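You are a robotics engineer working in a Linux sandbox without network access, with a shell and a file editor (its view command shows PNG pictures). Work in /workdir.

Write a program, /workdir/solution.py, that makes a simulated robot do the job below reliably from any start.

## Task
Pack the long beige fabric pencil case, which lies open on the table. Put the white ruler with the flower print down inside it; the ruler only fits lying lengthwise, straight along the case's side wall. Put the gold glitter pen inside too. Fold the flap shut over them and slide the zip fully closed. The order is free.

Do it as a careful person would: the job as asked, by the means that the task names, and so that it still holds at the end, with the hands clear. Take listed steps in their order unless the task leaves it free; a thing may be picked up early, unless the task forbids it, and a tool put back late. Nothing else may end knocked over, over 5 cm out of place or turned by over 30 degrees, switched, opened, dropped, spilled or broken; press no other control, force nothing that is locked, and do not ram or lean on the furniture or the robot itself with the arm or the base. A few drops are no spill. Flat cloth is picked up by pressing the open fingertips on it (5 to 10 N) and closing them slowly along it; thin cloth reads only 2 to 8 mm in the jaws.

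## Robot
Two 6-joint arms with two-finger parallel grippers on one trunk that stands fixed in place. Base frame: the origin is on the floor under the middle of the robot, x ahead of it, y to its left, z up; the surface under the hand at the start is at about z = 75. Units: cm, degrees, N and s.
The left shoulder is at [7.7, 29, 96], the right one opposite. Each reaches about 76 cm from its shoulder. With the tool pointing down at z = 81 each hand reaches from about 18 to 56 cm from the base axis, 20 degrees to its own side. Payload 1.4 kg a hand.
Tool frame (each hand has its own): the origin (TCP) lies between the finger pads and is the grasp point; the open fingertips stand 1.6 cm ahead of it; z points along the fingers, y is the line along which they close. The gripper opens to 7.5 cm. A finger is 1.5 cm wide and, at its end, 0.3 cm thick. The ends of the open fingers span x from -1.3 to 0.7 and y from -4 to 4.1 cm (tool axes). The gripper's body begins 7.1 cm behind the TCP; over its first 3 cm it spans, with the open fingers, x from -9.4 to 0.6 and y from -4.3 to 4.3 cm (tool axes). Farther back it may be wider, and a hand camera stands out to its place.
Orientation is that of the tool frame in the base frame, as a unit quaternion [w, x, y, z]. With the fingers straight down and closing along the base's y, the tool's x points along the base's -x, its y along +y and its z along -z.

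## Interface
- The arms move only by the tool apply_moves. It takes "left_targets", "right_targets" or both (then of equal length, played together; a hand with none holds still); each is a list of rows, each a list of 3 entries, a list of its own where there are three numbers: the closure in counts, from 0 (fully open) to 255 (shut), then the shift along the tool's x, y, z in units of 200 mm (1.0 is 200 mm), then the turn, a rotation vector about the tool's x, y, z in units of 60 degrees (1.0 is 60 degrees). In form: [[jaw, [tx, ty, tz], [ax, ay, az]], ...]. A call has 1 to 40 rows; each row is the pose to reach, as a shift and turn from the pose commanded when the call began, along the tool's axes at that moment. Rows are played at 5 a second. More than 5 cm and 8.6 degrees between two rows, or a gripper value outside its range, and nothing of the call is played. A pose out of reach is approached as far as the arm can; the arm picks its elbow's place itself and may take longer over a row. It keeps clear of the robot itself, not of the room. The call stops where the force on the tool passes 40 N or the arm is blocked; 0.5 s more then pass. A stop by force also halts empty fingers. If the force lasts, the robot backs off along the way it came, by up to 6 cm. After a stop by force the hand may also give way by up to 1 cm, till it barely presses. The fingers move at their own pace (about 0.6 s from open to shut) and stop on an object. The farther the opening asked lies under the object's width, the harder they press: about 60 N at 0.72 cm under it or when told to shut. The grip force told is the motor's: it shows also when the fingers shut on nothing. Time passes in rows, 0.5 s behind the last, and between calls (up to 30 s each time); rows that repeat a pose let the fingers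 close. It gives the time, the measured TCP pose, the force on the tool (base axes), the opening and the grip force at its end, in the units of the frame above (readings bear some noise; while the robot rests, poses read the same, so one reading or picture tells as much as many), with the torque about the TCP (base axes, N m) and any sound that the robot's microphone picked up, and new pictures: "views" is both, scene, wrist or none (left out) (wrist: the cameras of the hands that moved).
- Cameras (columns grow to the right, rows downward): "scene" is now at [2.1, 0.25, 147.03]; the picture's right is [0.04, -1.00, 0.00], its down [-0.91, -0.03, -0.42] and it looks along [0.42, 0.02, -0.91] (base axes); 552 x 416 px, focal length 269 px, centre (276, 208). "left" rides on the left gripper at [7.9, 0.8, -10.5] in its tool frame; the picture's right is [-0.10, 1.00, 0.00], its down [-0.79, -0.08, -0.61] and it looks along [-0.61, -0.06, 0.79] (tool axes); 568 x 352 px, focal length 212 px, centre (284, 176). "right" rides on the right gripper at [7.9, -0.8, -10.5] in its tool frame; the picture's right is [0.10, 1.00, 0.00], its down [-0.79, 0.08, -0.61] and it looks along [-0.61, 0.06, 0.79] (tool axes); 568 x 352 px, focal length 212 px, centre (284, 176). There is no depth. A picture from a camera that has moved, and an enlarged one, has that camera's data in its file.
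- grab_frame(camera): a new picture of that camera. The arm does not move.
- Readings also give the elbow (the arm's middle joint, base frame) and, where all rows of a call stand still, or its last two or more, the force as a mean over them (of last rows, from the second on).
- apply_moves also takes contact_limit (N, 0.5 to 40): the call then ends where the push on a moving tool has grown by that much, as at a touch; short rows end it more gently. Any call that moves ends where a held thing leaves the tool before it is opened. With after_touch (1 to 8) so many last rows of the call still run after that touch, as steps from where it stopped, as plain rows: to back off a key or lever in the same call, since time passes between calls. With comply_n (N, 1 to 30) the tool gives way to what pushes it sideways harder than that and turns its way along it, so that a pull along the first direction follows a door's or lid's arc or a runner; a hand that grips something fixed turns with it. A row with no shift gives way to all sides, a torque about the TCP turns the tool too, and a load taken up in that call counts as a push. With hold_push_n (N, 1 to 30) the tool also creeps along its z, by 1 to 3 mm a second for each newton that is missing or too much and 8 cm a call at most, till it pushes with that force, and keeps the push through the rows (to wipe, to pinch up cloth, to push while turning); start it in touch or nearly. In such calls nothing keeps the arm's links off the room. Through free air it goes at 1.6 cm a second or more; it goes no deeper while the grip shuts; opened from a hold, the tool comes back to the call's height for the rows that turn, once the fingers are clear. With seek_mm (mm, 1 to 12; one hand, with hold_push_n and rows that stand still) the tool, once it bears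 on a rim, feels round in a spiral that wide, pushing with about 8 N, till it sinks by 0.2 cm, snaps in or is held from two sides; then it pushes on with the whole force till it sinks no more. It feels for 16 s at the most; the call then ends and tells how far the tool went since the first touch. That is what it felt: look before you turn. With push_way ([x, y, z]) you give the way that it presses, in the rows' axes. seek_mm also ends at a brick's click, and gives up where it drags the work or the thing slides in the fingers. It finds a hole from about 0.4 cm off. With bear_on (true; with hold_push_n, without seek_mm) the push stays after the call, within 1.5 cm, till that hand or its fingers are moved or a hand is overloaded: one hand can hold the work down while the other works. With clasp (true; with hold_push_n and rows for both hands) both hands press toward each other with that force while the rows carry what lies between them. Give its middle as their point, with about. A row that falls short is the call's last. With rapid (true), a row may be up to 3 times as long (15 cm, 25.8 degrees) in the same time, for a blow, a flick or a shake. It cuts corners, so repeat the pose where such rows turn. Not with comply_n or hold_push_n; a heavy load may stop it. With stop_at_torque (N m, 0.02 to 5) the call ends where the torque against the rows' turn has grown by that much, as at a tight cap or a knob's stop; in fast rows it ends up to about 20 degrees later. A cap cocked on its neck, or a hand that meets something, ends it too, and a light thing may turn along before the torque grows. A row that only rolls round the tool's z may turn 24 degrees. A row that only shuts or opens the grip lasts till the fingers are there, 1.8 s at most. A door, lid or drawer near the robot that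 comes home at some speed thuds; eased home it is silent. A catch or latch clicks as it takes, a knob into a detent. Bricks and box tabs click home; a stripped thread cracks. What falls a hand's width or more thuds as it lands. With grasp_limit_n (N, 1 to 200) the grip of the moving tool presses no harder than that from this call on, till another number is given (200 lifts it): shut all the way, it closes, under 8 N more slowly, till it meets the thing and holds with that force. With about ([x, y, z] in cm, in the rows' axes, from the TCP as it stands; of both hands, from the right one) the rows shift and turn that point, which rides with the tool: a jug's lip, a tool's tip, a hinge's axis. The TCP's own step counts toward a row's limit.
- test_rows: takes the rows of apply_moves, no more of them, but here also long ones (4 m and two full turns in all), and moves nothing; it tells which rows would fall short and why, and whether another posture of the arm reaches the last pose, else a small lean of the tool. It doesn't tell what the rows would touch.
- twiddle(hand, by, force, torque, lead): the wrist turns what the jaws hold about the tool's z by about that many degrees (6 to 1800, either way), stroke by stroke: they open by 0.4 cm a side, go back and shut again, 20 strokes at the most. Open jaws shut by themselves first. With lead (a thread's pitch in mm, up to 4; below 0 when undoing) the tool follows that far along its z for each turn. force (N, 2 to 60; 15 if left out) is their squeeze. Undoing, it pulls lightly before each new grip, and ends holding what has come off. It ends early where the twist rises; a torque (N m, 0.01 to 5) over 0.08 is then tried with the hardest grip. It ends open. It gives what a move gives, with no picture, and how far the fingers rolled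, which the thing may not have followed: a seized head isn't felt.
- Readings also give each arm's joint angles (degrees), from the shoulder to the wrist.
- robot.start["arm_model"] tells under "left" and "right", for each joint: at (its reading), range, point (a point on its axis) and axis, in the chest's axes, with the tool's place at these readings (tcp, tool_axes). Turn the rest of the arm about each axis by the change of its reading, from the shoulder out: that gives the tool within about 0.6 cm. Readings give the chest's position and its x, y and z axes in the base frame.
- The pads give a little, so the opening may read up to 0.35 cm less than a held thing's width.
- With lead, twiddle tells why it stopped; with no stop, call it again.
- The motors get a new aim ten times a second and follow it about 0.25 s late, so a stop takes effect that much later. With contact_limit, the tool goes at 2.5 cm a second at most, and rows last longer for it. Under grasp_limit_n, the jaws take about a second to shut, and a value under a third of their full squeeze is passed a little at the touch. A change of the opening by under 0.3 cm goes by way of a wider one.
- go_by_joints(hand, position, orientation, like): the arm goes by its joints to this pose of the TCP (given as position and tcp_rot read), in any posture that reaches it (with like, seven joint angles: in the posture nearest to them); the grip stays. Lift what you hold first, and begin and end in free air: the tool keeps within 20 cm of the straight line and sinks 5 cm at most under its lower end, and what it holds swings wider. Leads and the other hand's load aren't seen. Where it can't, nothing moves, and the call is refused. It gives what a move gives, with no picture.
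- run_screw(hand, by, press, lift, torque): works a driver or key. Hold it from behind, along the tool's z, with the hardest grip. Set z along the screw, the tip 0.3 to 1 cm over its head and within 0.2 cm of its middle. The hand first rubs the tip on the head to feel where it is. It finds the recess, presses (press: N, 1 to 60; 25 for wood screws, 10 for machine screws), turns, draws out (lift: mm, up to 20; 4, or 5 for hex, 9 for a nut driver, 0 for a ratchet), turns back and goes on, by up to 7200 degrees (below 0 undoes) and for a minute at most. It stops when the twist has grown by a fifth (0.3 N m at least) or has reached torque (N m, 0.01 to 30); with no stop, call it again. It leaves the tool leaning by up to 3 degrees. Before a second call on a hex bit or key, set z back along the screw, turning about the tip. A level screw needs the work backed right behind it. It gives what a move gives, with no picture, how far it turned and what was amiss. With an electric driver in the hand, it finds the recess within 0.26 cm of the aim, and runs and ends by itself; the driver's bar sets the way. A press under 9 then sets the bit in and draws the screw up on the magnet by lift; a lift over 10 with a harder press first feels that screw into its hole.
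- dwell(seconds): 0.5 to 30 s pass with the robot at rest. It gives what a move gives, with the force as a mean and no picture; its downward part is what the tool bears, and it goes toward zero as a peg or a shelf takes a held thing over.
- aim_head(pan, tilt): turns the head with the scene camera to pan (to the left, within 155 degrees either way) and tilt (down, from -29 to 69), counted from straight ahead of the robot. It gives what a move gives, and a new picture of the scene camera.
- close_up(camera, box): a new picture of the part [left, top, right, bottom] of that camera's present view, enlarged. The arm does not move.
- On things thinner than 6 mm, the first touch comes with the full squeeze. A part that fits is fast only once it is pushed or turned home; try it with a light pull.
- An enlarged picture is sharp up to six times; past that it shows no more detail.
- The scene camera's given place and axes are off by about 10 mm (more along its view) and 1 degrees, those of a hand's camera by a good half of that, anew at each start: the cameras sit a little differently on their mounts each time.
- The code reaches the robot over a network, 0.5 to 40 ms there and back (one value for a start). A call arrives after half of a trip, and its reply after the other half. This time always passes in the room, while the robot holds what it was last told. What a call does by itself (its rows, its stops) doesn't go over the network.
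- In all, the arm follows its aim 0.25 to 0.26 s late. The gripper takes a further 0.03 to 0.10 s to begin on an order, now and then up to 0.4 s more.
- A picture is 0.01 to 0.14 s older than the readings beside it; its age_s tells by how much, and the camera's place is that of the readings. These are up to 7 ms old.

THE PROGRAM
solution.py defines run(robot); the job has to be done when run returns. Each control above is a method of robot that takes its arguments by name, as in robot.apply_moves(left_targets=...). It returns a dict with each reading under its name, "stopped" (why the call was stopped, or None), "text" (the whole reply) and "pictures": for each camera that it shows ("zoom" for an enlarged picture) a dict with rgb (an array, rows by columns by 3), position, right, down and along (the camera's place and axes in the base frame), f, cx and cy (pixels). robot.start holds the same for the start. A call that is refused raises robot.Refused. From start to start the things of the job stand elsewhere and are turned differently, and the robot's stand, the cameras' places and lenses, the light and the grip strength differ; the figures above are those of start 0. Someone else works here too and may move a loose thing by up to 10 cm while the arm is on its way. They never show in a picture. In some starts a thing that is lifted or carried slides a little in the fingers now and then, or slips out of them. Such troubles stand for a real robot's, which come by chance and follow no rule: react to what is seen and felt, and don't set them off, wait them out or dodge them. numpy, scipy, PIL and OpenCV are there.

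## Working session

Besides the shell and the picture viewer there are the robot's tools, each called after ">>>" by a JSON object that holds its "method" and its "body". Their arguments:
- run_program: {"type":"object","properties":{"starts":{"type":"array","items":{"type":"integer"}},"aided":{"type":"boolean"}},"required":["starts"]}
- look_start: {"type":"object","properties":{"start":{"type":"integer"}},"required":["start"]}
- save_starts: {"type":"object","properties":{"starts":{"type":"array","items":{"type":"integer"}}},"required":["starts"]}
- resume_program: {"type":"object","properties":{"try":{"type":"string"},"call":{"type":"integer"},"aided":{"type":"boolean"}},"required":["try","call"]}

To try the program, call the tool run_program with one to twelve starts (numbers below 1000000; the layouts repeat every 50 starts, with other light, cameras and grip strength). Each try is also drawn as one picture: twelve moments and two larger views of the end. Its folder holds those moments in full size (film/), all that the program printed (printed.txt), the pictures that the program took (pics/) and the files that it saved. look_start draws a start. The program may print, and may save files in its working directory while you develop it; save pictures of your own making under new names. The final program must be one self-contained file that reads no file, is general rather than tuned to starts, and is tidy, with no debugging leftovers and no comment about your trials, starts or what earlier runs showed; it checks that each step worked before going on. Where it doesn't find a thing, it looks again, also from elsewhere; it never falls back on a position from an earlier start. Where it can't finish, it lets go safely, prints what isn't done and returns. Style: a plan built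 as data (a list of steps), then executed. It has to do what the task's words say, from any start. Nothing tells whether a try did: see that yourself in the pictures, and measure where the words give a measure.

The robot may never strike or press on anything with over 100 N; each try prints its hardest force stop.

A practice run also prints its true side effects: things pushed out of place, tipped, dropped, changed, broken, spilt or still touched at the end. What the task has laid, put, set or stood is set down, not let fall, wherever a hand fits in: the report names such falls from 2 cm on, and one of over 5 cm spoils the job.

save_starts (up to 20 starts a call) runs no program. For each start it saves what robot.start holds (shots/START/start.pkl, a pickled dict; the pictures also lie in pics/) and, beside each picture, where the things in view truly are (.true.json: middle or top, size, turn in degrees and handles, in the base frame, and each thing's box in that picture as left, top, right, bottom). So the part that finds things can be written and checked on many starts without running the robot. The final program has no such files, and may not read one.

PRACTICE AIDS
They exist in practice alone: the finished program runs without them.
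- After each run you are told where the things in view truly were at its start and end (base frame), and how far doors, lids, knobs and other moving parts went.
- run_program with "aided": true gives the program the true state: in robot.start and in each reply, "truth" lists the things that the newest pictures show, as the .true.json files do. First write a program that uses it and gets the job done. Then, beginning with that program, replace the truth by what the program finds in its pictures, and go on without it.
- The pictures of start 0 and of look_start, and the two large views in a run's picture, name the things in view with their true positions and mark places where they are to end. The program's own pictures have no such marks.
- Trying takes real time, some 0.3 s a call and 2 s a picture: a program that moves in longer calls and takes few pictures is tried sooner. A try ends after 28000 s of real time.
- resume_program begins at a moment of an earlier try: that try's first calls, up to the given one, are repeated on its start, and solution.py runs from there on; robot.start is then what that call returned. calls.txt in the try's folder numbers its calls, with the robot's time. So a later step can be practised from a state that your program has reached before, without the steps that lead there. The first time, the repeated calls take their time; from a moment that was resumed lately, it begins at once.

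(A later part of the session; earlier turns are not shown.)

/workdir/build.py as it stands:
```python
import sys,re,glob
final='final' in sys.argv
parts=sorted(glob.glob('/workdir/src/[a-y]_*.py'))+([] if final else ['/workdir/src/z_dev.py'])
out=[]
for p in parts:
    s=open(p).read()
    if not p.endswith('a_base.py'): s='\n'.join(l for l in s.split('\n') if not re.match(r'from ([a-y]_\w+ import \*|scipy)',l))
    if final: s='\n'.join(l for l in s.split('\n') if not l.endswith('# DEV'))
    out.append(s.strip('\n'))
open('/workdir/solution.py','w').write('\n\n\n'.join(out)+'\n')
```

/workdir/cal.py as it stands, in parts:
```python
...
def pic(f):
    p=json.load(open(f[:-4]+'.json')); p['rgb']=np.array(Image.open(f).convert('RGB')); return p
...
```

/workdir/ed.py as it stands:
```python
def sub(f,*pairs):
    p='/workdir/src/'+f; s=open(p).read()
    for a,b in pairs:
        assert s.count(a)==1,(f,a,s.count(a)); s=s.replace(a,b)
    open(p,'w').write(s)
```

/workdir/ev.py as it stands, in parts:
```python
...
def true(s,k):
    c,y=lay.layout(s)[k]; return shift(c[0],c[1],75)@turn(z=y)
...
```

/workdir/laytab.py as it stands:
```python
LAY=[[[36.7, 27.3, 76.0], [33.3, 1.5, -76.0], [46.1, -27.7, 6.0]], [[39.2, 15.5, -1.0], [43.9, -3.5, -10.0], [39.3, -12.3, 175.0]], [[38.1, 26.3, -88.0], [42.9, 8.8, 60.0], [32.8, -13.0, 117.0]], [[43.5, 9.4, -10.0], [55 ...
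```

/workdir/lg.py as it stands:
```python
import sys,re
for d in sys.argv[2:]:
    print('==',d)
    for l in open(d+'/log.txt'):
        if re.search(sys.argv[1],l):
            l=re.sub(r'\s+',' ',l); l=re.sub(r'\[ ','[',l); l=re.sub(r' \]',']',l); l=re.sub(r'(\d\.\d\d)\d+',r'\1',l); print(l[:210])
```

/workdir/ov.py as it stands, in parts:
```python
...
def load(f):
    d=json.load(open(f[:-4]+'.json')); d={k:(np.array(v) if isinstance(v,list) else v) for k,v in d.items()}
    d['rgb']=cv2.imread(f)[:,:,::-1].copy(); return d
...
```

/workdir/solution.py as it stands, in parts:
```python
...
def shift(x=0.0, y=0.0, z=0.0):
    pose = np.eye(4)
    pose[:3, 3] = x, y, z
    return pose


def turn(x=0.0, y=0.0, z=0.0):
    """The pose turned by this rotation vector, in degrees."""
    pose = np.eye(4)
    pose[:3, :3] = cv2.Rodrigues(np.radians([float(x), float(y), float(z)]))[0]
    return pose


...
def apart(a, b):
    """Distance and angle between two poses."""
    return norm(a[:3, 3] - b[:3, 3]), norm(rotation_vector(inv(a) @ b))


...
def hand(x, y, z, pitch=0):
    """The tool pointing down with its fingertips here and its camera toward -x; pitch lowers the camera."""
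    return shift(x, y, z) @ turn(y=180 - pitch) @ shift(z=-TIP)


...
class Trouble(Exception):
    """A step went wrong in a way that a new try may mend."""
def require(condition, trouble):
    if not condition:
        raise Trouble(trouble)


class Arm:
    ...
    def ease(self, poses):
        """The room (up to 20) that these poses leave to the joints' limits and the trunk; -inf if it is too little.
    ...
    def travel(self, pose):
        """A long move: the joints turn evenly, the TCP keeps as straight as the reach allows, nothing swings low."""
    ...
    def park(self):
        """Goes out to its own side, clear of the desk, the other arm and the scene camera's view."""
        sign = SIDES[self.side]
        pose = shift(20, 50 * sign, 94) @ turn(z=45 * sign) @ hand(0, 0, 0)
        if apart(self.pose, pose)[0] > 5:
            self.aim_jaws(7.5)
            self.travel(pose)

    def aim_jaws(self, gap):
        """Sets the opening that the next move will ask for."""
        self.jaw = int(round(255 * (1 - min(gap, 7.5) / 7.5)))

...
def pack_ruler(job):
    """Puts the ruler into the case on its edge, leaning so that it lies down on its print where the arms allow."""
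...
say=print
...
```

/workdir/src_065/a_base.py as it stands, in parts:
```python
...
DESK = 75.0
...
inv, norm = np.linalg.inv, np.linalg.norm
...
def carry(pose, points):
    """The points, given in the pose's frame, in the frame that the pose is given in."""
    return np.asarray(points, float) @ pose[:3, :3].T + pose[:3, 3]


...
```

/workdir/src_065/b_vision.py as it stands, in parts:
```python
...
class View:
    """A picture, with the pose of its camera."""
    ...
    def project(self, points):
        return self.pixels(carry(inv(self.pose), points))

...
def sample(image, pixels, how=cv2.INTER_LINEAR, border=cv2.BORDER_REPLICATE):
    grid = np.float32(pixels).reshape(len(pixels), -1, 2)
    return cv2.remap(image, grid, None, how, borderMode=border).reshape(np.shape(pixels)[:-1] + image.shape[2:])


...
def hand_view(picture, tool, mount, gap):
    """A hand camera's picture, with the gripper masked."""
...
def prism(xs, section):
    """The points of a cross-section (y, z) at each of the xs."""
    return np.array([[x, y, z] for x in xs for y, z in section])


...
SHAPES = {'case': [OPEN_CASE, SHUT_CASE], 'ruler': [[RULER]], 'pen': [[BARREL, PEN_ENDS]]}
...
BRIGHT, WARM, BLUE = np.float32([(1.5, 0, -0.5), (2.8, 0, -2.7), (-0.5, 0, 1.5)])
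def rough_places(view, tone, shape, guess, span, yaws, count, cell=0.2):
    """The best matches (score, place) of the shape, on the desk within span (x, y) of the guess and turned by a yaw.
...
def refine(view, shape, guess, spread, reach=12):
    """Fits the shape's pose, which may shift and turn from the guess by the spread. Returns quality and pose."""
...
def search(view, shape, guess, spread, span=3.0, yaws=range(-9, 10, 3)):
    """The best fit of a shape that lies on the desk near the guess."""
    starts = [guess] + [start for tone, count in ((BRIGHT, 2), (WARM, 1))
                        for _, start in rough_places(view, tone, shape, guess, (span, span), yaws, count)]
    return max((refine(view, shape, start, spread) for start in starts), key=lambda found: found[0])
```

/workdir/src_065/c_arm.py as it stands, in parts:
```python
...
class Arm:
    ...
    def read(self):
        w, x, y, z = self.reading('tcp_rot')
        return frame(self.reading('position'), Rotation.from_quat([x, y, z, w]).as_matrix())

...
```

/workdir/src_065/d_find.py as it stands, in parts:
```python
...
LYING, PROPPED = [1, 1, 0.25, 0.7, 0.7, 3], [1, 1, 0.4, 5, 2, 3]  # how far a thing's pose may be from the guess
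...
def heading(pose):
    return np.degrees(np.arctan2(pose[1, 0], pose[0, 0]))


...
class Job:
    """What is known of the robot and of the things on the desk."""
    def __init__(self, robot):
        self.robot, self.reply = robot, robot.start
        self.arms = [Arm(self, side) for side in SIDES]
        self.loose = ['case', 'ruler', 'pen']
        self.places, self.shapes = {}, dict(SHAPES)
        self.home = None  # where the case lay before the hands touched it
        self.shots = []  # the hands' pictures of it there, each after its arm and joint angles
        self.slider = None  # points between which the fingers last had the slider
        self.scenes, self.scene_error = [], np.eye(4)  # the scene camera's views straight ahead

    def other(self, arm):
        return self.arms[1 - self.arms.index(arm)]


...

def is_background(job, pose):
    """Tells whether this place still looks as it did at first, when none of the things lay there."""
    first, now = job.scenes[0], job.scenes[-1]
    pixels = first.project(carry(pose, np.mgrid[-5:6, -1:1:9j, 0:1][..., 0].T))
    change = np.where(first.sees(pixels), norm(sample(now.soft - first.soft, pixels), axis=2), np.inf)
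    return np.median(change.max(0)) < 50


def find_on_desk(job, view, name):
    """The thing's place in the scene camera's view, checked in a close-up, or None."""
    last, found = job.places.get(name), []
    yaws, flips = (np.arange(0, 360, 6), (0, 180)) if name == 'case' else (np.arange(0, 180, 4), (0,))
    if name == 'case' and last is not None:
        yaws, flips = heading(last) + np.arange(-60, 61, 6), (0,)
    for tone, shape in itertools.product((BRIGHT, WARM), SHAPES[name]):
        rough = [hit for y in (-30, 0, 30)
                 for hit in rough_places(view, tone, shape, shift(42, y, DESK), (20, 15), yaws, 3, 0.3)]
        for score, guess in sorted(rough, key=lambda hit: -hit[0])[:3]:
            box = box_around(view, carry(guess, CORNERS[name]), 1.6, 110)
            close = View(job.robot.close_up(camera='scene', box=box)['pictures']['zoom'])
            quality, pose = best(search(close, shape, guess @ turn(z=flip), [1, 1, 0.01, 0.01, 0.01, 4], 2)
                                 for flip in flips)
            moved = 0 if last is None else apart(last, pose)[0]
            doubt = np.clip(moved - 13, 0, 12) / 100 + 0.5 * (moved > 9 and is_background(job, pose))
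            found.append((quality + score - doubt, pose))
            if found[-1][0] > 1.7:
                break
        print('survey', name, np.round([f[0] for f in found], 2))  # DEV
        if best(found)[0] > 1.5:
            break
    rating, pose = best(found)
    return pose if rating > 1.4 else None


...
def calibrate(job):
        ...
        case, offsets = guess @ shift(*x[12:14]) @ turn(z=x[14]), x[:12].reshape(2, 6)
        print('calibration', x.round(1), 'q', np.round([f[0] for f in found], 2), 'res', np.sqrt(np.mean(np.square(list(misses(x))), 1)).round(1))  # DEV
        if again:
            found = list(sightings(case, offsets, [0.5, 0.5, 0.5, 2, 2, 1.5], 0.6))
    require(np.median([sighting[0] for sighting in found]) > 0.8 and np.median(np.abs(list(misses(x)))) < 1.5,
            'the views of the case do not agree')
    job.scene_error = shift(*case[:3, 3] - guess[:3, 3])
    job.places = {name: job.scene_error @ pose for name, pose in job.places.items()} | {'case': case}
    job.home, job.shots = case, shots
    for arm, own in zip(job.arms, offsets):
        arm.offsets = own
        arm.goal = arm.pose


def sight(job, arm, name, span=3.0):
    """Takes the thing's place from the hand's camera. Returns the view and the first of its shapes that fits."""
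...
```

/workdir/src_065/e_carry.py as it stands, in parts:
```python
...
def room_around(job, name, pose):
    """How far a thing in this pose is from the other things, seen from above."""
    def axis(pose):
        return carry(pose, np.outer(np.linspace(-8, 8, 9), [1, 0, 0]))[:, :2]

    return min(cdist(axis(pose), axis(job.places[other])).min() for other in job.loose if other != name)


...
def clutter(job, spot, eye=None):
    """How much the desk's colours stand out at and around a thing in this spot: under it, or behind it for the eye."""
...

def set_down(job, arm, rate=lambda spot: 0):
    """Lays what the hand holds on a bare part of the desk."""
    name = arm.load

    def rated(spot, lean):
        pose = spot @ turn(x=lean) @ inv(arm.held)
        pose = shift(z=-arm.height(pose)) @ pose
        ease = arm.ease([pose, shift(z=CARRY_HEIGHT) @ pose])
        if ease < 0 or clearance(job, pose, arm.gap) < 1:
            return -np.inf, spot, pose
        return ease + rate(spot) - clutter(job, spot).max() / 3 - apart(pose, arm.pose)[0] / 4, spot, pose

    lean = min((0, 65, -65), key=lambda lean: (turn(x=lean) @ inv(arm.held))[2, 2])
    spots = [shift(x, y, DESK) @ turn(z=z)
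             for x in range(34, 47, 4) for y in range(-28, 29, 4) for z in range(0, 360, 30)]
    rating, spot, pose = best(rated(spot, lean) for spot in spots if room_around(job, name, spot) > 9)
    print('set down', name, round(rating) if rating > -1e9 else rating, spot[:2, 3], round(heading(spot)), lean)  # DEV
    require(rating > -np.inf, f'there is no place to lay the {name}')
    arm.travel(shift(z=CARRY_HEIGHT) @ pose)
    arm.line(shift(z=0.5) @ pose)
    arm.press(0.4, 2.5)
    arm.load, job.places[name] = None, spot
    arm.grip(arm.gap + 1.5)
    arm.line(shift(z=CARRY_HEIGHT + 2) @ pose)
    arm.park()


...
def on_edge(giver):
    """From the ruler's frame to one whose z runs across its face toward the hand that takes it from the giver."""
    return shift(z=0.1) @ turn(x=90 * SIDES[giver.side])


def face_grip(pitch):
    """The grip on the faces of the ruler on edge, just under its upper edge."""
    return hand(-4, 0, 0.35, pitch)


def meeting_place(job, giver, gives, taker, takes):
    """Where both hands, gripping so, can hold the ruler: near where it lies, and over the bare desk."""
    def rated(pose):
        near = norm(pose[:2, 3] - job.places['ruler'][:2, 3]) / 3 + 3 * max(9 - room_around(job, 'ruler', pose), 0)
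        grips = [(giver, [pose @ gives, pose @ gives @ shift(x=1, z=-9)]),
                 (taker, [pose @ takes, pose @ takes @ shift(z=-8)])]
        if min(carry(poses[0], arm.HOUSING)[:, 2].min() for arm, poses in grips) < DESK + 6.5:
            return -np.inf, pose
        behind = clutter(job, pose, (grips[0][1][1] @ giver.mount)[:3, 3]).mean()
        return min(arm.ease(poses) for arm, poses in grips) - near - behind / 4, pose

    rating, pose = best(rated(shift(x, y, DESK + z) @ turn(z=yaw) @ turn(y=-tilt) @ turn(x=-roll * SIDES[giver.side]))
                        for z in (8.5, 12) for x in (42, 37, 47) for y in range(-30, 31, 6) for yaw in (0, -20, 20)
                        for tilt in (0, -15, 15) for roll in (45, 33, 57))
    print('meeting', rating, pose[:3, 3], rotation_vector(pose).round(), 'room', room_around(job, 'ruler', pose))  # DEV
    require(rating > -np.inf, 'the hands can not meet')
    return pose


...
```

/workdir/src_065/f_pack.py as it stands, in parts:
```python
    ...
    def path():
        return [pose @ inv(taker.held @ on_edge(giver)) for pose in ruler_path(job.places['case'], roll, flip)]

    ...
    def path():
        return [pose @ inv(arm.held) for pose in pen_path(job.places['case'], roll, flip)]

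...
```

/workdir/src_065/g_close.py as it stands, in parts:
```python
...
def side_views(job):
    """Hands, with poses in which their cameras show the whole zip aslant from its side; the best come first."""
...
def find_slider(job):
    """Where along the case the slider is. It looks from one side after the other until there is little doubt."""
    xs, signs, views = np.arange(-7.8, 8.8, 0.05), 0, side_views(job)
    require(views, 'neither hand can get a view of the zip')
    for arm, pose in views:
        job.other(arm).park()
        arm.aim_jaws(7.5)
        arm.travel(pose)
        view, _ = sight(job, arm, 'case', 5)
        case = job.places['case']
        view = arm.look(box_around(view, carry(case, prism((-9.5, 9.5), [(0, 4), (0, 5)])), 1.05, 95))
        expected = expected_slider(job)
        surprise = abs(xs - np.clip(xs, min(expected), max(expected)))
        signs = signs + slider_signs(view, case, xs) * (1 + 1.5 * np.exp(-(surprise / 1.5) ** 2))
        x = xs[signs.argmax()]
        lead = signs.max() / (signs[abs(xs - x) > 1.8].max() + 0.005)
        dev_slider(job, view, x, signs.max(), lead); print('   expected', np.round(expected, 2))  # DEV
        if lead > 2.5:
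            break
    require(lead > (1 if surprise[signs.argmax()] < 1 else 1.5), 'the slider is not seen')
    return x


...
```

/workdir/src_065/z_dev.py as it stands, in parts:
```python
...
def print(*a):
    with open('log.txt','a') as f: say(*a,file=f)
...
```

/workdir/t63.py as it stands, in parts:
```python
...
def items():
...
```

```bash
cd /workdir && python lg.py 'stretch|pinched|Trying|>>|slider|zipped|pressed' runs/065_start1426 | cut -c1-190; python lg.py 'stretch|Trying|>>' runs/065_start1434 runs/065_start1416; python lg.py 'let go' runs/065_* | cut -c1-150 | sed 's/gap.*|\( ruler in\| pen in\)/\1/' | cut -c1-90
```

```text
== runs/065_start1426
 >> stopped in row 2 (left hand): the held thing left the tool; the commanded pose is now the measured one [] 
Trying to put the ruler into the case: the ruler does not go in 
 >> stopped in row 2 (right hand): the held thing left the tool; the commanded pose is now the measured one [] 
 [278s] pressed [0.11 -0.71 3.63] F [3.6, -1.2, 9.5] l gap 0.00 miss [0. 0. 0.] | case [-1.46 0.38 -0.96] 2 t0 flap -0.0 zip 16.0 
 slider -7.20 true -7.45 sign 0.09 6.42 
stretch -7.2 0.5 hold 7.6 room 3.0 left 10 [lean -10 0 cam -0] holder 11 [lean 42 -0 cam -113] 
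 [315s] pinched [-6.49 0.12 4.58] from 4.49 l gap 0.45 miss [0.09 -0.14 0.8] | case [-0.84 0.45 -0.37] 2 t0 flap -0.0 zip 16.0 
 [335s] zipped l gap 7.47 miss [0.23 0.15 -0.2] flap -0.0 zip 8.88 
 slider 0.60 true -0.33 sign 0.01 0.86 
 slider 0.55 true -0.33 sign 0.03 0.92 
 slider -0.05 true -0.33 sign 0.22 3.89 
stretch -0.1 9.0 hold -7.6 room 2.5 right -5 [lean 40 -0 cam -0] holder 19 [lean 0 -14 cam -59] 
 [390s] pinched [-0.19 -0.25 3.99] from 4.19 r gap 0.00 miss [-0.22 0.21 0.58] | case [-3.69 0.52 -0.75] 1 t0 flap -0.0 zip 8.88 
Trying to close the zip: the fingers missed the slider 
 [436s] pressed [-4.35 -0.64 3.97] F [1.2, -0.5, 9.4] l gap 0.00 miss [0. 0. 0.] | case [-1.11 0.35 -0.58] 2 t0 flap -0.0 zip 8.88 
Trying to close the zip: the case is not where it was 
 [482s] pressed [-4.21 -0.46 4.02] F [-0.8, -0.3, 9.0] l gap 0.00 miss [0. 0. 0.] | case [-1.02 0.3 -0.54] 2 t0 flap -0.0 zip 8.88 
 slider -0.35 true -0.33 sign 0.06 3.52 
stretch -0.4 9.0 hold -7.6 room 2.9 right -8 [lean 40 -8 cam 7] holder 18 [lean -14 -14 cam -98] 
 [517s] pinched [-0.55 0.03 4.13] from 4.11 r gap 0.39 miss [0.03 0.22 0.84] | case [-1.27 0.49 -0.89] 2 t0 flap -0.0 zip 8.9 
 [539s] zipped r gap 7.50 miss [-0.01 0.04 0.1] flap -0.0 zip 0.0 
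 slider 8.35 true 8.55 sign 0.12 6.23 
== runs/065_start1434
stretch -7.3 0.5 hold 7.6 room 2.3 left 20 [lean 0 -0 cam -0] holder -4 [lean 17 43 cam -34] 
stretch 0.7 9.0 hold -4.5 room 2.4 left 5 [lean -10 -0 cam 180] holder 0 [lean 0 56 cam -0] 
 >> None ['left hand out of reach, approached as far as the arm can: row 3 (row 3: the arm would meet the other arm; short by 0.5 cm and 0.0 degrees)'] 
Trying to close the zip: the left arm stopped short: out of reach 
 >> None ['left hand out of reach, approached as far as the arm can: row 2 (row 2: the arm would meet the other arm; short by 0.8 cm and 1.0 degrees)'] 
 >> None ['left hand out of reach, approached as far as the arm can: row 1 (row 1: the arm would meet the other arm; short by 2.0 cm and 1.0 degrees)'] 
stretch 4.0 9.0 hold -7.6 room 2.5 right -7 [lean -10 8 cam 1] holder 15 [lean -29 -15 cam -43] 
== runs/065_start1416
 >> stopped in row 1 (left hand): the held thing left the tool; the commanded pose is now the measured one [] 
stretch -7.2 0.5 hold 7.6 room 2.2 right 9 [lean 0 -8 cam -0] holder 10 [lean -17 43 cam -175] 
 >> None ['right hand out of reach, approached as far as the arm can: row 34 (row 34: the arm would meet the other arm; short by 0.7 cm and 3.0 degrees)'] 
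Trying to close the zip: the right arm stopped short: out of reach 
stretch -7.2 0.5 hold 7.6 room 2.9 left 8 [lean -10 -0 cam 180] holder 5 [lean 34 -45 cam -155] 
stretch 0.2 9.0 hold -7.6 room 2.7 right 12 [lean -0 -8 cam 180] holder 8 [lean -17 43 cam -160] 
== runs/065_start1402
 [118s] let go r  ruler in case [0.19 0.46 0.4] z[0.3 0.5] yaw 0 tilt 180 | case [-0.12 0.
 [155s] let go l  pen in case [-0.32 -1.6 0.9] z[0.1 1.7] yaw 0 tilt 45 RULER tilt 180 | c
== runs/065_start1406
 [165s] let go r  ruler in case [0.28 -1.18 1.7] z[0.3 3.] yaw 0 tilt 121 | case [-0.12 0.
 [281s] let go r  pen in case [-0.5 1.47 0.8] z[0. 1.6] yaw 1 tilt 135 RULER tilt 121 | ca
== runs/065_start1410
 [112s] let go r  ruler in case [-0.26 -1.59 1.8] z[0.3 3.4] yaw 1 tilt 100 | case [-2.04 
 [199s] let go r  pen in case [-0.82 -0.21 0.9] z[0.3 1.5] yaw -1 tilt 0 RULER tilt 94 | c
== runs/065_start1414
 [117s] let go r  ruler in case [-0.28 -1.32 1.8] z[0.3 3.3] yaw 1 tilt 110 | case [-0.11 
 [174s] let go l  pen in case [0.19 1.05 0.8] z[0. 1.6] yaw 3 tilt 135 RULER tilt 114 | ca
== runs/065_start1416
 [115s] let go r  ruler in case [0.19 -1.06 1.6] z[0.3 2.9] yaw 0 tilt 127 | case [-0.33 0
 [157s] let go r  pen in case [0.36 1.15 0.9] z[0.3 1.5] yaw 2 tilt 0 RULER tilt 127 | cas
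== runs/065_start1418
 [114s] let go r  ruler in case [0.07 -0.41 0.4] z[0.3 0.5] yaw 0 tilt 180 | case [-1.17 0
 [152s] let go r  pen in case [-1.54 -0.49 1.1] z[0.5 1.7] yaw -2 tilt 0 RULER tilt 180 | 
== runs/065_start1422
 [180s] let go r  ruler in case [-0.19 0.46 0.4] z[0.3 0.5] yaw 0 tilt 180 | case [0.9 -0.
 [215s] let go r  pen in case [1.27 -0.41 1.1] z[0.5 1.7] yaw 4 tilt 0 RULER tilt 180 | ca
== runs/065_start1426
 [205s] let go l  ruler in case [0.37 -0.45 0.4] z[0.3 0.5] yaw 0 tilt 180 | case [-0.77 -
 [244s] let go l  pen in case [1.15 -0.2 1.1] z[0.5 1.8] yaw 1 tilt 1 RULER tilt 179 | cas
== runs/065_start1430
 [113s] let go r  ruler in case [-0.2 -0.47 0.4] z[0.3 0.5] yaw 0 tilt 180 | case [-0.07 1
 [156s] let go l  pen in case [0. 0.36 1.1] z[0.3 1.9] yaw -2 tilt 45 RULER tilt 180 | cas
== runs/065_start1434
 [109s] let go r  ruler in case [0.27 -1.54 1.8] z[0.3 3.3] yaw 0 tilt 107 | case [-0.23 0
 [143s] let go r  pen in case [-0.03 -0.45 0.9] z[0.3 1.5] yaw 0 tilt 0 RULER tilt 107 | c
== runs/065_start1438
 [116s] let go r  ruler in case [-0.31 0.39 0.4] z[0.3 0.5] yaw 1 tilt 180 | case [-0.84 -
 [154s] let go l  pen in case [0.3 -0.9 1.1] z[0.5 1.7] yaw -1 tilt 0 RULER tilt 180 | cas
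== runs/065_start1441
```

```bash
cd /workdir && cat > t90.py <<'E'
from cal import *
import matplotlib; matplotlib.use('Agg')
E
cat > t90.py <<'E'
from cal import *
def stamp(s):
    for c in ['scene','left','right']:
        for t in json.load(open(f'/workdir/shots/{s%50}/pics/000_{c}.true.json'))['things']:
            for n,x in (('rubber stamp',55),('zebra bookmark',58.3),('bird bookmark',60.2),('tape dispenser',66),('stapler',55.5)):
                if t['name']==n: return round(t['centre'][0]-x)
    return 10
rows=[];prof={}
for d in sorted(glob.glob('runs/0[4-6]*_start*')):
    fs=sorted(f for f in glob.glob(d+'/pics/*scene.png') if '/000_' not in f)
    if not fs: continue
    v=View(pic(fs[0])); s=int(d.split('start')[1])
    xs=np.arange(12,42,0.5)
    c=sample(v.soft,v.project(prism(xs,[(y,DESK) for y in range(-30,31)]).reshape(len(xs),-1,3)))
    prof.setdefault(stamp(s),[]).append(c)
    rows.append((d,stamp(s),c))
pickle.dump(rows,open('t90.pkl','wb'))
print({k:len(v) for k,v in prof.items()})
im=np.vstack([np.hstack([c[::-1] for c in (prof[k]*9)[::3][:10]]) for k in sorted(prof)])
cv2.imwrite('m.png',cv2.resize(np.clip(im*1.8,0,255).astype(np.uint8)[:,:,::-1],None,fx=2,fy=2))
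E
python t90.py
```

```text
{5: 52, 0: 37, 10: 33}
```

View /workdir/m.png

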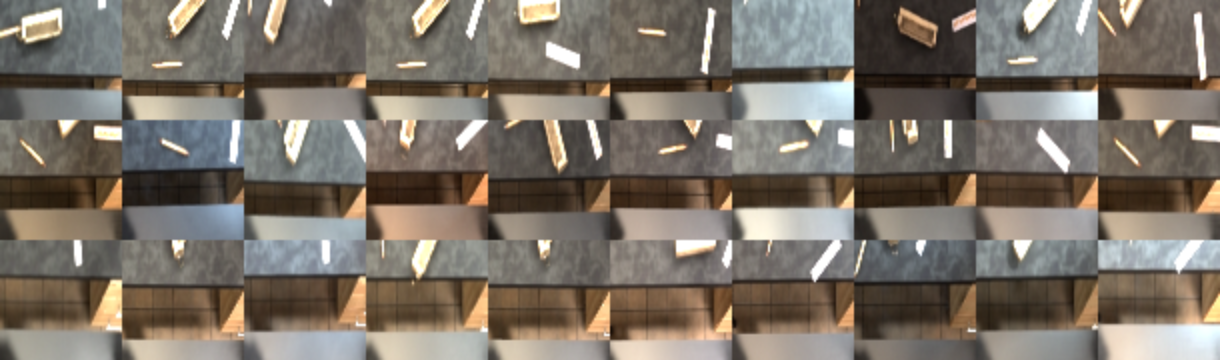

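```bash
cd /workdir && python - <<'E'
import pickle,numpy as np
np.set_printoptions(precision=2,suppress=True,linewidth=170)
rows=pickle.load(open('t90.pkl','rb')); xs=np.arange(12,42,0.5)
out={}
for d,k,c in rows:
    p=np.median(np.gradient(np.log(c[...,2]+12),axis=0),1)
    e=xs[p.argmax()]; second=p[abs(xs-e)>2].max()
    out.setdefault(k,[]).append((e,p.max(),second))
for k in sorted(out):
    A=np.array(out[k]); print(k,np.sort(A[:,0])[[0,1,len(A)//2,-2,-1]],A[:,1].min(),A[:,2].max(),(A[:,1]/A[:,2]).min())
E
python lg.py '.' runs/065_start1426 | sed -n '/stretch -0.1/,/482s/p' | cut -c1-170; cat laytab.py | head -5 | cut -c1-300; ls runs/065_start1426/v*
```

```text
0 [21.  21.  22.5 25.  25. ] 0.215539813041687 0.02834033966064453 13.806966551132348
5 [25.5 26.  28.5 29.5 30. ] 0.28588593006134033 0.16080522537231445 2.265757218233486
10 [26.5 28.5 32.5 34.5 35.5] 0.23185241222381592 0.17432665824890137 1.7059051203604043
stretch -0.1 9.0 hold -7.6 room 2.5 right -5 [lean 40 -0 cam -0] holder 19 [lean 0 -14 cam -59] 
 sight case l q 0.91 change [-0.51 -0.25 0.38] [0.07 -0.62 -0.74] err [-0.69 0.42 -0.93] 
 [377s] held [-7.49 -0.96 3.4] F [0.9, 0.0, 13.4] l gap 0.00 miss [0. 0. 0.] | case [-0.7 0.42 -0.94] 2 t0 flap -0.0 zip 8.88 
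 sight case r q 0.95 change [2.97 0.04 -0.19] [0.02 -1.41 0.7] err [-3.62 0.33 -0.66] 
 [390s] pinched [-0.19 -0.25 3.99] from 4.19 r gap 0.00 miss [-0.22 0.21 0.58] | case [-3.69 0.52 -0.75] 1 t0 flap -0.0 zip 8.88 
 holder [-10.44 -0.88 3.59] F [0.2 0. 13.4] drawer F [-5.8 -2.6 1.2] 
Trying to close the zip: the fingers missed the slider 
survey case [1.44 0.44 0.42] 
survey case [1.44 0.44 0.42 1.38 0.32 1.25] 
survey case [1.44 0.44 0.42 1.38 0.32 1.25 1.49 1.38 1.36] 
survey case [1.44 0.44 0.42 1.38 0.32 1.25 1.49 1.38 1.36 1.45 1.34 0.36] 
station 14.95 left [lean 0 -0 cam -0] 
 sight case l q 0.99 change [0.24 -0.03 0.34] [0.02 -0.65 -3.] err [-0.93 0.33 -0.33] 
 [422s] squeezed l gap 4.69 miss [0.1 0.06 0.04] | case [-0.97 0.42 -0.34] 1 t0 flap -0.0 zip 8.88 
 sight case l q 0.96 change [0.14 0.08 0.24] [0.06 -0.68 -0.1] err [-1.09 0.35 -0.56] 
 [436s] pressed [-4.35 -0.64 3.97] F [1.2, -0.5, 9.4] l gap 0.00 miss [0. 0. 0.] | case [-1.11 0.35 -0.58] 2 t0 flap -0.0 zip 8.88 
 sight case l q 0.99 change [0.04 -0.03 0.09] [0.05 -0.64 -0.06] err [-1.13 0.38 -0.66] 
flap True True True 
 sight case l q 0.61 change [-0.18 0.1 -0.56] [-0.22 -0.03 0.02] err [-0.96 0.27 -0.11] 
Trying to close the zip: the case is not where it was 
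survey case [1.42 0.44 0.41] 
survey case [1.42 0.44 0.41 1.36 0.33 0.31] 
survey case [1.42 0.44 0.41 1.36 0.33 0.31 1.48 1.36 1.35] 
survey case [1.42 0.44 0.41 1.36 0.33 0.31 1.48 1.36 1.35 1.44 1.3 0.36] 
station 15.14 left [lean 0 -0 cam -0] 
 sight case l q 0.97 change [0.17 -0.07 0.32] [0.05 -0.64 -3.] err [-0.9 0.41 -0.31] 
 [468s] squeezed l gap 4.73 miss [0.05 -0.02 0.02] | case [-0.92 0.4 -0.32] 2 t0 flap -0.0 zip 8.88 
 sight case l q 0.98 change [0.11 0.1 0.21] [0.09 -0.85 -0.05] err [-1. 0.3 -0.52] 
 [482s] pressed [-4.21 -0.46 4.02] F [-0.8, -0.3, 9.0] l gap 0.00 miss [0. 0. 0.] | case [-1.02 0.3 -0.54] 2 t0 flap -0.0 zip 8.88 
LAY=[[[36.7, 27.3, 76.0], [33.3, 1.5, -76.0], [46.1, -27.7, 6.0]], [[39.2, 15.5, -1.0], [43.9, -3.5, -10.0], [39.3, -12.3, 175.0]], [[38.1, 26.3, -88.0], [42.9, 8.8, 60.0], [32.8, -13.0, 117.0]], [[43.5, 9.4, -10.0], [55.0, -5.0, -90.0], [47.1, -6.2, 67.0]], [[29.7, 19.5, 169.0], [41.5, -11.4, 45.0]
runs/065_start1426/v00_ruler.jpg
runs/065_start1426/v01_ruler.jpg
runs/065_start1426/v02_load.jpg
runs/065_start1426/v03_load.jpg
runs/065_start1426/v04_case.jpg
runs/065_start1426/v05_prop.jpg
runs/065_start1426/v06_ruler.jpg
runs/065_start1426/v07_ruler.jpg
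runs/065_start1426/v08_load.jpg
runs/065_start1426/v09_load.jpg
runs/065_start1426/v10_case.jpg
runs/065_start1426/v11_pen.jpg
runs/065_start1426/v12_pen.jpg
runs/065_start1426/v13_case.jpg
runs/065_start1426/v14_case.jpg
runs/065_start1426/v15_case.jpg
runs/065_start1426/v16_case.jpg
runs/065_start1426/v17_case.jpg
runs/065_start1426/v19_case.jpg
runs/065_start1426/v20_case.jpg
runs/065_start1426/v21_case.jpg
runs/065_start1426/v23_case.jpg
runs/065_start1426/v25_case.jpg
runs/065_start1426/v27_case.jpg
runs/065_start1426/v28_case.jpg
runs/065_start1426/v29_case.jpg
runs/065_start1426/v30_case.jpg
runs/065_start1426/v31_case.jpg
runs/065_start1426/v32_case.jpg
runs/065_start1426/v33_case.jpg
runs/065_start1426/v34_case.jpg
runs/065_start1426/v35_case.jpg
runs/065_start1426/v36_case.jpg
runs/065_start1426/v38_case.jpg
runs/065_start1426/v39_case.jpg
runs/065_start1426/v40_case.jpg
```

```bash
cd /workdir && python - <<'E'
import cv2,numpy as np,glob,re
d='runs/065_start1426/'
cv2.imwrite('m.png',np.vstack([np.hstack([cv2.imread(d+f'v{k}_case.jpg') for k in r]) for r in ((27,28),(32,39))]))
rows=[]
for f in sorted(glob.glob('runs/0[4-6]*/log.txt')):
    L=open(f).read().split('\n')
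    for i,l in enumerate(L):
        if '] held [' in l and L[i+1].startswith('  sight case'):
            m=re.search(r'q (\S+) change \[(.*?)\] \[(.*?)\]',L[i+1])
            nxt=next((x for x in L[i+2:] if 'Trying' in x or 'zipped' in x),'')
            rows.append((f[5:-8],float(m.group(1)),np.array((m.group(2)+' '+m.group(3)).split(),float),nxt[24:70] if 'Trying' in nxt else ''))
A=np.array([r[2] for r in rows]); print(len(A),np.percentile(abs(A[:,:3]),[50,90,97,99],axis=0))
for r in rows:
    if abs(r[2][0])>1.0 or r[1]<.75: print(*r)
v=[]
for f in sorted(glob.glob('runs/0[4-6]*/log.txt')):
    L=open(f).read().split('\n')
    for i,l in enumerate(L):
        if l.startswith('survey case') and not L[i+1].startswith('survey case'): v.append((max(map(float,re.search(r'\[(.*)\]',l).group(1).split())),f[5:-8],any('pressed' in x for x in L[:i])))
print(len(v),sorted(v)[:25])
E
```

```text
264 [[0.185  0.15   0.07  ]
 [0.4    0.47   0.17  ]
 [0.7411 0.8855 0.2733]
 [1.5643 1.1448 0.5222]]
040_start357 0.98 [ 1.81  0.45 -0.06  0.05  0.18  0.77] 
061_start1412 1.0 [ 2.91  0.12 -0.04  0.04 -0.15 -0.41] 
061_start1416 0.99 [-1.42  1.17  0.14 -0.14 -0.07  1.36] 
065_start1426 0.95 [ 2.97  0.04 -0.19  0.02 -1.41  0.7 ]  the fingers missed the sliderTraceback (most recent call last):
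  File "<stdin>", line 19, in <module>
ValueError: could not convert string to float: '1.68,'
```

View /workdir/m.png

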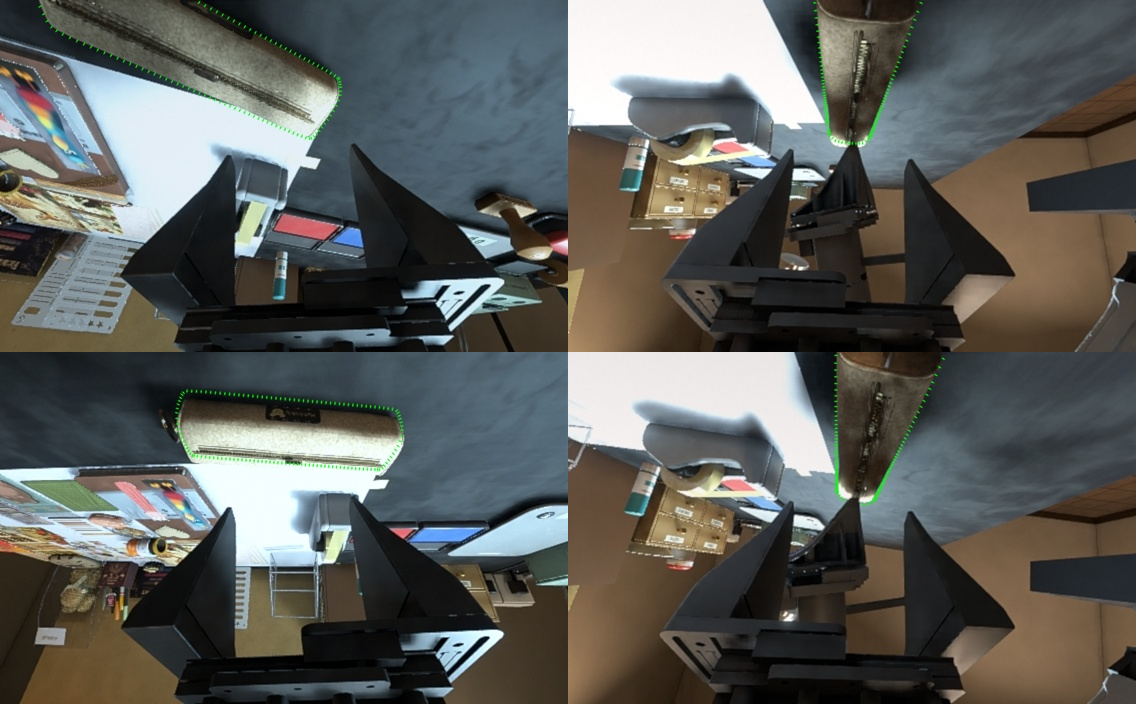

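```bash
cd /workdir && python - <<'E'
import cv2,numpy as np,glob,re
for name in ('case','ruler','pen'):
  v=[]
  for f in sorted(glob.glob('runs/0[4-6]*/log.txt')):
    L=open(f).read().split('\n')
    for i,l in enumerate(L):
        if l.startswith('survey '+name) and not L[i+1].startswith('survey '+name): v.append((max(map(float,re.findall(r'-?\d\.\d*',l))),f[5:-8].replace('_start',':'),int(any('pressed' in x for x in L[:i]))))
  v=[x for x in v if x[0]>1.0]; seen=set(); o=[]
  for x in sorted(v):
    if x[1] not in seen: seen.add(x[1]); o.append(x)
  print(name,len(v),o[:14])
E
grep -n "survey" runs/061_start1416/log.txt | head -20 | cut -c1-120; cat ev2.py | head -40
```

```text
case 588 [(1.37, '047:11', 0), (1.37, '053:1326', 0), (1.41, '049:17', 0), (1.44, '065:1426', 0), (1.48, '059:1468', 0), (1.49, '049:23', 0), (1.5, '041:420', 0), (1.5, '043:620', 0), (1.5, '058:1421', 0), (1.5, '059:1488', 0), (1.5, '064:1424', 1), (1.51, '043:527', 0), (1.51, '059:1476', 0), (1.51, '063:1421', 0)]
ruler 455 [(1.01, '065:1441', 0), (1.12, '047:11', 0), (1.21, '047:46', 0), (1.21, '049:5', 0), (1.23, '048:17', 0), (1.23, '048:46', 0), (1.23, '049:46', 0), (1.27, '049:34', 0), (1.28, '050:96', 0), (1.3, '047:34', 0), (1.3, '048:34', 0), (1.3, '048:5', 0), (1.32, '047:23', 0), (1.32, '049:23', 0)]
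pen 518 [(1.07, '048:23', 0), (1.08, '055:16', 0), (1.1, '055:33', 0), (1.12, '048:5', 0), (1.13, '055:44', 0), (1.13, '057:48', 0), (1.18, '055:7', 0), (1.22, '048:28', 0), (1.22, '057:29', 0), (1.24, '055:29', 0), (1.32, '048:34', 0), (1.36, '059:1464', 0), (1.4, '055:12', 0), (1.42, '055:21', 0)]
1:survey case [1.77]
2:survey ruler [1.87]
3:survey pen [1.63 1.61 1.53]
72:survey case [1.84]
83:survey case [1.85]
113:survey case [1.84]
124:survey case [1.84]
135:survey case [1.85]
146:survey case [1.84]
157:survey case [1.84]
168:survey case [1.82]
179:survey case [1.83]
190:survey case [1.83]
201:survey case [1.82]
212:survey case [1.84]
223:survey case [1.84]
234:survey case [1.82]
245:survey case [1.84]
from ev import *
def bins(v):
    r,g,b=np.log(cv2.GaussianBlur(v.rgb,(0,0),.8)+12).transpose(2,0,1)
    return (np.clip((r+g+b)/3*8-20,0,24).astype(int),np.clip((r-b)*25+14,0,39).astype(int),np.clip((r+b-2*g)*12+6,0,11).astype(int))
from scipy.ndimage import gaussian_filter
def sil(v,shape,pose):
    m=np.zeros(v.clear.shape,np.uint8)
    for b in shape.bodies: cv2.fillConvexPoly(m,cv2.convexHull(v.pixels(carry(pose,b)).round().astype(np.int32)),1)
    return m
def prob(v,shape,pose,B,e=4):
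    m=sil(v,shape,pose); d=cv2.distanceTransform(m,cv2.DIST_L2,3)-cv2.distanceTransform(1-m,cv2.DIST_L2,3)
    H=[]
    for z in (d>e*.5,(d<-e)&(d>-e-25)):
        z=z&(v.clear>0); h=np.zeros((25,40,12)); np.add.at(h,tuple(b[z] for b in B),1); H.append(gaussian_filter(h/max(z.sum(),1),(1.2,1,1))+2e-5)
    return np.float32(H[0]/(H[0]+H[1]))[B]
if __name__=='__main__':
    sh=case_shape(); ims=[]
    for k,(s,side,tag,v,tool) in enumerate(views('case')):
        if k%3: continue
        T0=true(s,'case'); g=rough_places(v,sh,T0,(3,3),[-6,-3,0,3,6],1)[0]
        p=prob(v,sh,inv(v.pose)@g,bins(v))
        ims.append(draw(v,sh,g,im=np.dstack([p*255]*3).astype(np.uint8))[:260,100:470])
    sheet(ims[:30],6,scale=.75)
```

```bash
cd /workdir && cat ed.py && python - <<'E'
from ed import sub
sub('b_vision.py',('''    """The best fit of a shape that lies on the desk near the guess."""''','''    """The best fit of a shape that lies on the desk near the guess; of fits about as good, the nearest."""'''),
('''    return max((refine(view, shape, start, spread) for start in starts), key=lambda found: found[0])''',
'''    fits = [refine(view, shape, start, spread) for start in starts]
    return max(fits, key=lambda found: found[0] - apart(found[1], guess)[0] / (15 * max(span, 2)))'''))
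sub('d_find.py',('''        self.home = None  # where the case lay before the hands touched it
''','''        self.edge = None  # the x of the desk's front edge
        self.home = None  # where the case lay before the hands touched it
'''),
('''def is_background(job, pose):''','''def front_edge(view):
    """The x at which the floor gives way to the desk's top, which is brighter and bluer."""
    xs = np.arange(12, 42, 0.5)
    grid = prism(xs, [(y, DESK) for y in range(-30, 31)]).reshape(len(xs), -1, 3)
    blue = np.log(sample(view.soft, view.project(grid))[..., 2] + 12)
    return xs[np.median(np.gradient(blue, axis=0), 1).argmax()]


def is_background(job, pose):'''),
('''    last, found = job.places.get(name), []
''','''    last, found, enough = job.places.get(name), [], 1.4
'''),
('''        yaws, flips = heading(last) + np.arange(-60, 61, 6), (0,)
''','''        yaws, flips, enough = heading(last) + np.arange(-60, 61, 6), (0,), 1.25
'''),
('return pose if rating > 1.4 else None','return pose if rating > enough else None'),
('''    job.home, job.shots = case, shots
''','''    job.home, job.shots, job.edge = case, shots, front_edge(job.scenes[0]) + job.scene_error[0, 3]
    print('edge', job.edge)  # DEV
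'''))
sub('e_carry.py',('''def set_down(job''','''def brink(job, pose):
    """The cost of holding or laying a thing so near to the desk's edge that it could fall off."""
    return 4 * max(job.edge + 10 - pose[0, 3], 0)


def set_down(job'''),
('''        return ease + rate(spot) - clutter(job, spot).max() / 3 - apart(pose, arm.pose)[0] / 4, spot, pose
''','''        cost = brink(job, spot) + clutter(job, spot).max() / 3 + apart(pose, arm.pose)[0] / 4
        return ease + rate(spot) - cost, spot, pose
'''),
('range(34, 47, 4)','range(34, 51, 4)'),
('- near - behind / 4, pose','- near - brink(job, pose) - behind / 4, pose'),
('''for z in (8.5, 12) for x in (42, 37, 47) for y in range(-30, 31, 6) for yaw in (0, -20, 20)
                        for tilt in (0, -15, 15) for roll in (45, 33, 57))''','''for z in (8.5, 12) for x in (37, 40, 43, 47) for y in range(-30, 31, 6)
                        for yaw in (0, -20, 20) for tilt in (0, -15, 15) for roll in (45, 33, 57))'''))
sub('g_close.py',('''    xs, signs, views = np.arange(-7.8, 8.8, 0.05), 0, side_views(job)
    require(views, 'neither hand can get a view of the zip')
    for arm, pose in views:
        job.other(arm).park()
        arm.aim_jaws(7.5)
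        arm.travel(pose)
        view, _ = sight(job, arm, 'case', 5)
''','''    xs, signs = np.arange(-7.8, 8.8, 0.05), 0
    for arm, pose in side_views(job):
        job.other(arm).park()
        arm.aim_jaws(7.5)
        arm.travel(pose)
        try:
            view, _ = sight(job, arm, 'case', 5)
        except Trouble:
            continue
'''),
('''    require(lead > (1 if''','''    require(np.any(signs), 'neither hand can get a view of the zip')
    require(lead > (1 if'''))
E
python build.py; cat > t91.py <<'E'
import sys,glob,re,json,multiprocessing as mp
from PIL import Image
exec(open(sys.argv[1]).read())
from laytab import LAY
start=pickle.load(open('shots/0/start.pkl','rb'))
class R: pass
r=R(); r.start=start
def print(*a): pass
def pic(f):
    p=json.load(open(f[:-4]+'.json')); p['rgb']=np.array(Image.open(f).convert('RGB')); return p
D={}
for d in sorted(glob.glob('runs/0[3-6]*_start*')):
    fs=sorted(f for f in glob.glob(d+'/pics/*scene.png') if '/000_' not in f)
    if fs: D[int(d.split('start')[1])%50]=fs[0]
class Got(Exception): pass
def take_ruler(job, giver, flip, pitch, taker_pitch):
    taker, takes = job.other(giver), on_edge(giver) @ face_grip(taker_pitch); gives=hand(0, 0, 0, pitch)
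    m = meeting_place(job, giver, gives, taker, takes)
    raise Got(m,giver.side[0],min(giver.ease([m@gives]),taker.ease([m@takes])))
def pick_anyhow(*a): raise Trouble()
def one(k):
    if k not in D: return None
    L=LAY[k]; job=Job(r); job.places={n:shift(x,y,75)@turn(z=w) for n,(x,y,w) in zip(('ruler','case','pen'),L)}
    job.scenes=[View(pic(D[k]))]; job.edge=front_edge(job.scenes[0])
    try: pack_ruler(job)
    except Trouble: return None
    except Got as g:
        m,s,e=g.args; return job.edge,f"{k} edge {job.edge} ruler {L[0][:2]} case {L[1]} {s} meet {m[:3,3]} margin {m[0,3]-job.edge:.0f} room {room_around(job,'ruler',m):.0f} ease {e:.0f}"
with mp.Pool() as p: res=[x for x in p.map(one,range(50)) if x]
for e,s in sorted(res)[::-1][:32]: say(s)
E
python t91.py solution.py
```

```text
def sub(f,*pairs):
    p='/workdir/src/'+f; s=open(p).read()
    for a,b in pairs:
        assert s.count(a)==1,(f,a,s.count(a)); s=s.replace(a,b)
    open(p,'w').write(s)
3 edge 35.5 ruler [43.5, 9.4] case [55.0, -5.0, -90.0] l meet [47.  12.  83.5] margin 12 room 11 ease 20
33 edge 34.0 ruler [47.6, 26.7] case [48.1, -5.5, 161.0] l meet [47.  24.  83.5] margin 13 room 24 ease 17
47 edge 32.5 ruler [54.6, 22.5] case [43.7, -3.1, 47.0] l meet [43.  18.  83.5] margin 10 room 16 ease 20
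36 edge 32.5 ruler [41.9, 24.0] case [51.7, 3.9, 177.0] l meet [43.  24.  83.5] margin 10 room 19 ease 20
30 edge 32.5 ruler [53.0, 30.7] case [54.4, 12.3, -147.0] l meet [47.  30.  83.5] margin 14 room 17 ease 20
41 edge 32.0 ruler [37.5, 15.3] case [55.0, 5.0, -90.0] l meet [43.  18.  83.5] margin 11 room 9 ease 20
31 edge 31.5 ruler [40.4, 16.4] case [48.1, 1.1, -13.0] l meet [43.  30.  83.5] margin 12 room 25 ease 20
11 edge 31.5 ruler [46.4, 5.0] case [50.7, -12.4, 174.0] l meet [43.   0.  83.5] margin 12 room 11 ease 20
37 edge 31.0 ruler [58.1, 26.3] case [40.5, 0.5, -142.0] l meet [43.  24.  83.5] margin 12 room 16 ease 20
29 edge 30.5 ruler [44.0, 31.3] case [41.9, 11.4, 85.0] l meet [40.  30.  83.5] margin 10 room 11 ease 20
40 edge 30.0 ruler [38.9, 12.5] case [45.0, -9.4, 127.0] l meet [40.  12.  83.5] margin 10 room 14 ease 20
23 edge 29.0 ruler [39.8, 26.4] case [46.5, 2.5, -166.0] l meet [40.  18.  83.5] margin 11 room 16 ease 20
21 edge 29.0 ruler [35.8, 31.1] case [44.0, 5.8, -52.0] l meet [40.  30.  83.5] margin 11 room 17 ease 20
9 edge 28.5 ruler [43.4, -2.9] case [50.1, 3.3, 83.0] r meet [ 40.  -12.   83.5] margin 12 room 10 ease 20
48 edge 28.5 ruler [50.4, 24.5] case [39.5, 4.4, -86.0] l meet [40.  30.  83.5] margin 12 room 16 ease 20
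46 edge 28.5 ruler [37.1, 18.6] case [43.7, 7.4, -175.0] l meet [43.  30.  83.5] margin 14 room 21 ease 20
27 edge 28.5 ruler [39.9, 33.2] case [52.5, -5.5, 89.0] l meet [40.  30.  83.5] margin 12 room 27 ease 20
18 edge 28.5 ruler [37.6, 21.3] case [51.9, -10.2, -86.0] l meet [40.  18.  83.5] margin 12 room 19 ease 20
17 edge 28.5 ruler [32.8, 8.1] case [48.3, -9.2, 109.0] l meet [40.  12.  83.5] margin 12 room 15 ease 20
1 edge 28.5 ruler [39.2, 15.5] case [43.9, -3.5, -10.0] l meet [40.  12.  83.5] margin 12 room 12 ease 20
32 edge 28.0 ruler [42.5, 20.0] case [51.3, 2.4, 81.0] l meet [43.  24.  83.5] margin 15 room 16 ease 20
24 edge 28.0 ruler [48.0, 17.8] case [48.0, -5.2, -159.0] l meet [47.  18.  83.5] margin 19 room 22 ease 20
44 edge 27.5 ruler [32.6, 23.4] case [46.1, 8.4, -139.0] l meet [40.  30.  83.5] margin 12 room 20 ease 20
35 edge 27.5 ruler [37.8, 23.9] case [42.0, -7.0, -160.0] l meet [40.  18.  83.5] margin 12 room 24 ease 20
25 edge 27.5 ruler [39.8, 22.2] case [37.6, 3.3, -25.0] l meet [40.  24.  83.5] margin 12 room 15 ease 20
13 edge 27.5 ruler [43.3, 26.9] case [38.6, -5.4, -23.0] l meet [40.  24.  83.5] margin 12 room 24 ease 20
39 edge 27.0 ruler [36.7, 18.8] case [43.0, -0.6, 169.0] l meet [37.  18.  83.5] margin 10 room 15 ease 20
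14 edge 27.0 ruler [33.4, 8.2] case [46.5, 8.3, -120.0] l meet [37.  30.  83.5] margin 10 room 19 ease 20
5 edge 26.5 ruler [32.7, 14.5] case [46.3, -1.4, 157.0] l meet [40.  18.  83.5] margin 14 room 15 ease 20
22 edge 26.5 ruler [39.8, 26.1] case [40.5, -1.8, 33.0] l meet [40.  24.  83.5] margin 14 room 23 ease 20
2 edge 26.0 ruler [38.1, 26.3] case [42.9, 8.8, 60.0] l meet [37.  30.  83.5] margin 11 room 17 ease 20
26 edge 25.5 ruler [37.0, 25.2] case [51.8, 12.0, -99.0] l meet [40.  30.  83.5] margin 14 room 14 ease 20
```

```bash
cd /workdir && python - <<'E'
from ed import sub
sub('e_carry.py',('''    name = arm.load

    def rated(spot''','''    name = arm.load
    require(arm.holds, f'the {name} slipped out')

    def rated(spot'''))
E
python build.py; nproc; cat > t92.py <<'E'
from cal import *
import multiprocessing as mp
cv2.setNumThreads(1)
N={'ruler':'floral ruler','pen':'glitter pen','case':'pencil case'}
def one(d):
    out=[];n=0
    if not os.path.exists(d+'/log.pkl'): return 0,out
    for i,l in enumerate(pickle.load(open(d+'/log.pkl','rb'))):
        if l['kind']!='sight' or N[l['name']] not in l['truth']: continue
        if l['name']=='case' and apart(l['guess'],l['pose'])[0]<0.8: continue
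        p=dict(rgb=l['rgb'],f=l['f'],cx=284,cy=176,right=0,down=0,along=0)
        v=hand_view(p,l['tool'],inv(l['tool'])@l['cam'],l['gap']); name=l['name']; g=l['guess']
        shut=l['truth'].get('pencil case flap',{}).get('now',110)<50
        shape=SHAPES[name][-1 if shut else 0]; span=3 if apart(g,l['pose'])[0]<3 else 5; n+=1
        starts=[g]+[s for tone,c in ((BRIGHT,2),(WARM,1)) for _,s in rough_places(v,tone,shape,g,(span,span),range(-9,10,3),c)]
        fits=[refine(v,shape,s,LYING) for s in starts]
        a=max(fits,key=lambda f:f[0]); b=max(fits,key=lambda f:f[0]-apart(f[1],g)[0]/(15*span))
        if apart(a[1],b[1])[0]>0.4:
            c=l['truth'][N[name]]['centre']
            out.append(f"{d[5:]} {i} {name} old q{a[0]:.2f} {carry(inv(a[1]),c)[:2]} new q{b[0]:.2f} {carry(inv(b[1]),c)[:2]} guess {carry(inv(g),c)[:2]}")
    return n,out
with mp.Pool() as p: R=p.map(one,sorted(glob.glob('runs/05[89]*')+glob.glob('runs/06[015]*')),1)
print(sum(n for n,_ in R))
for _,o in R:
    for s in o: print(s)
E
time OMP_NUM_THREADS=1 python t92.py
```

```text
2
350
058_start1429 5 pen old q0.95 [-0.74 -0.45] new q0.95 [-0.15 -0.45] guess [ 1.47 -0.72]
060_start1419 6 pen old q0.95 [ 0.23 -0.96] new q0.95 [-0.31 -0.96] guess [-0.22 -0.89]
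060_start1435 7 pen old q0.88 [-0.91 -0.93] new q0.88 [-0.33 -0.91] guess [ 0.47 -1.09]
061_start1412 13 case old q0.78 [3.2  1.05] new q0.74 [-0.11  0.81] guess [0.45 0.44]
065_start1406 11 case old q0.03 [ 0.26 -4.97] new q0.00 [-0.05  0.06] guess [-0.05  0.06]
real	0m26.821s
user	0m46.805s
sys	0m2.732s
```

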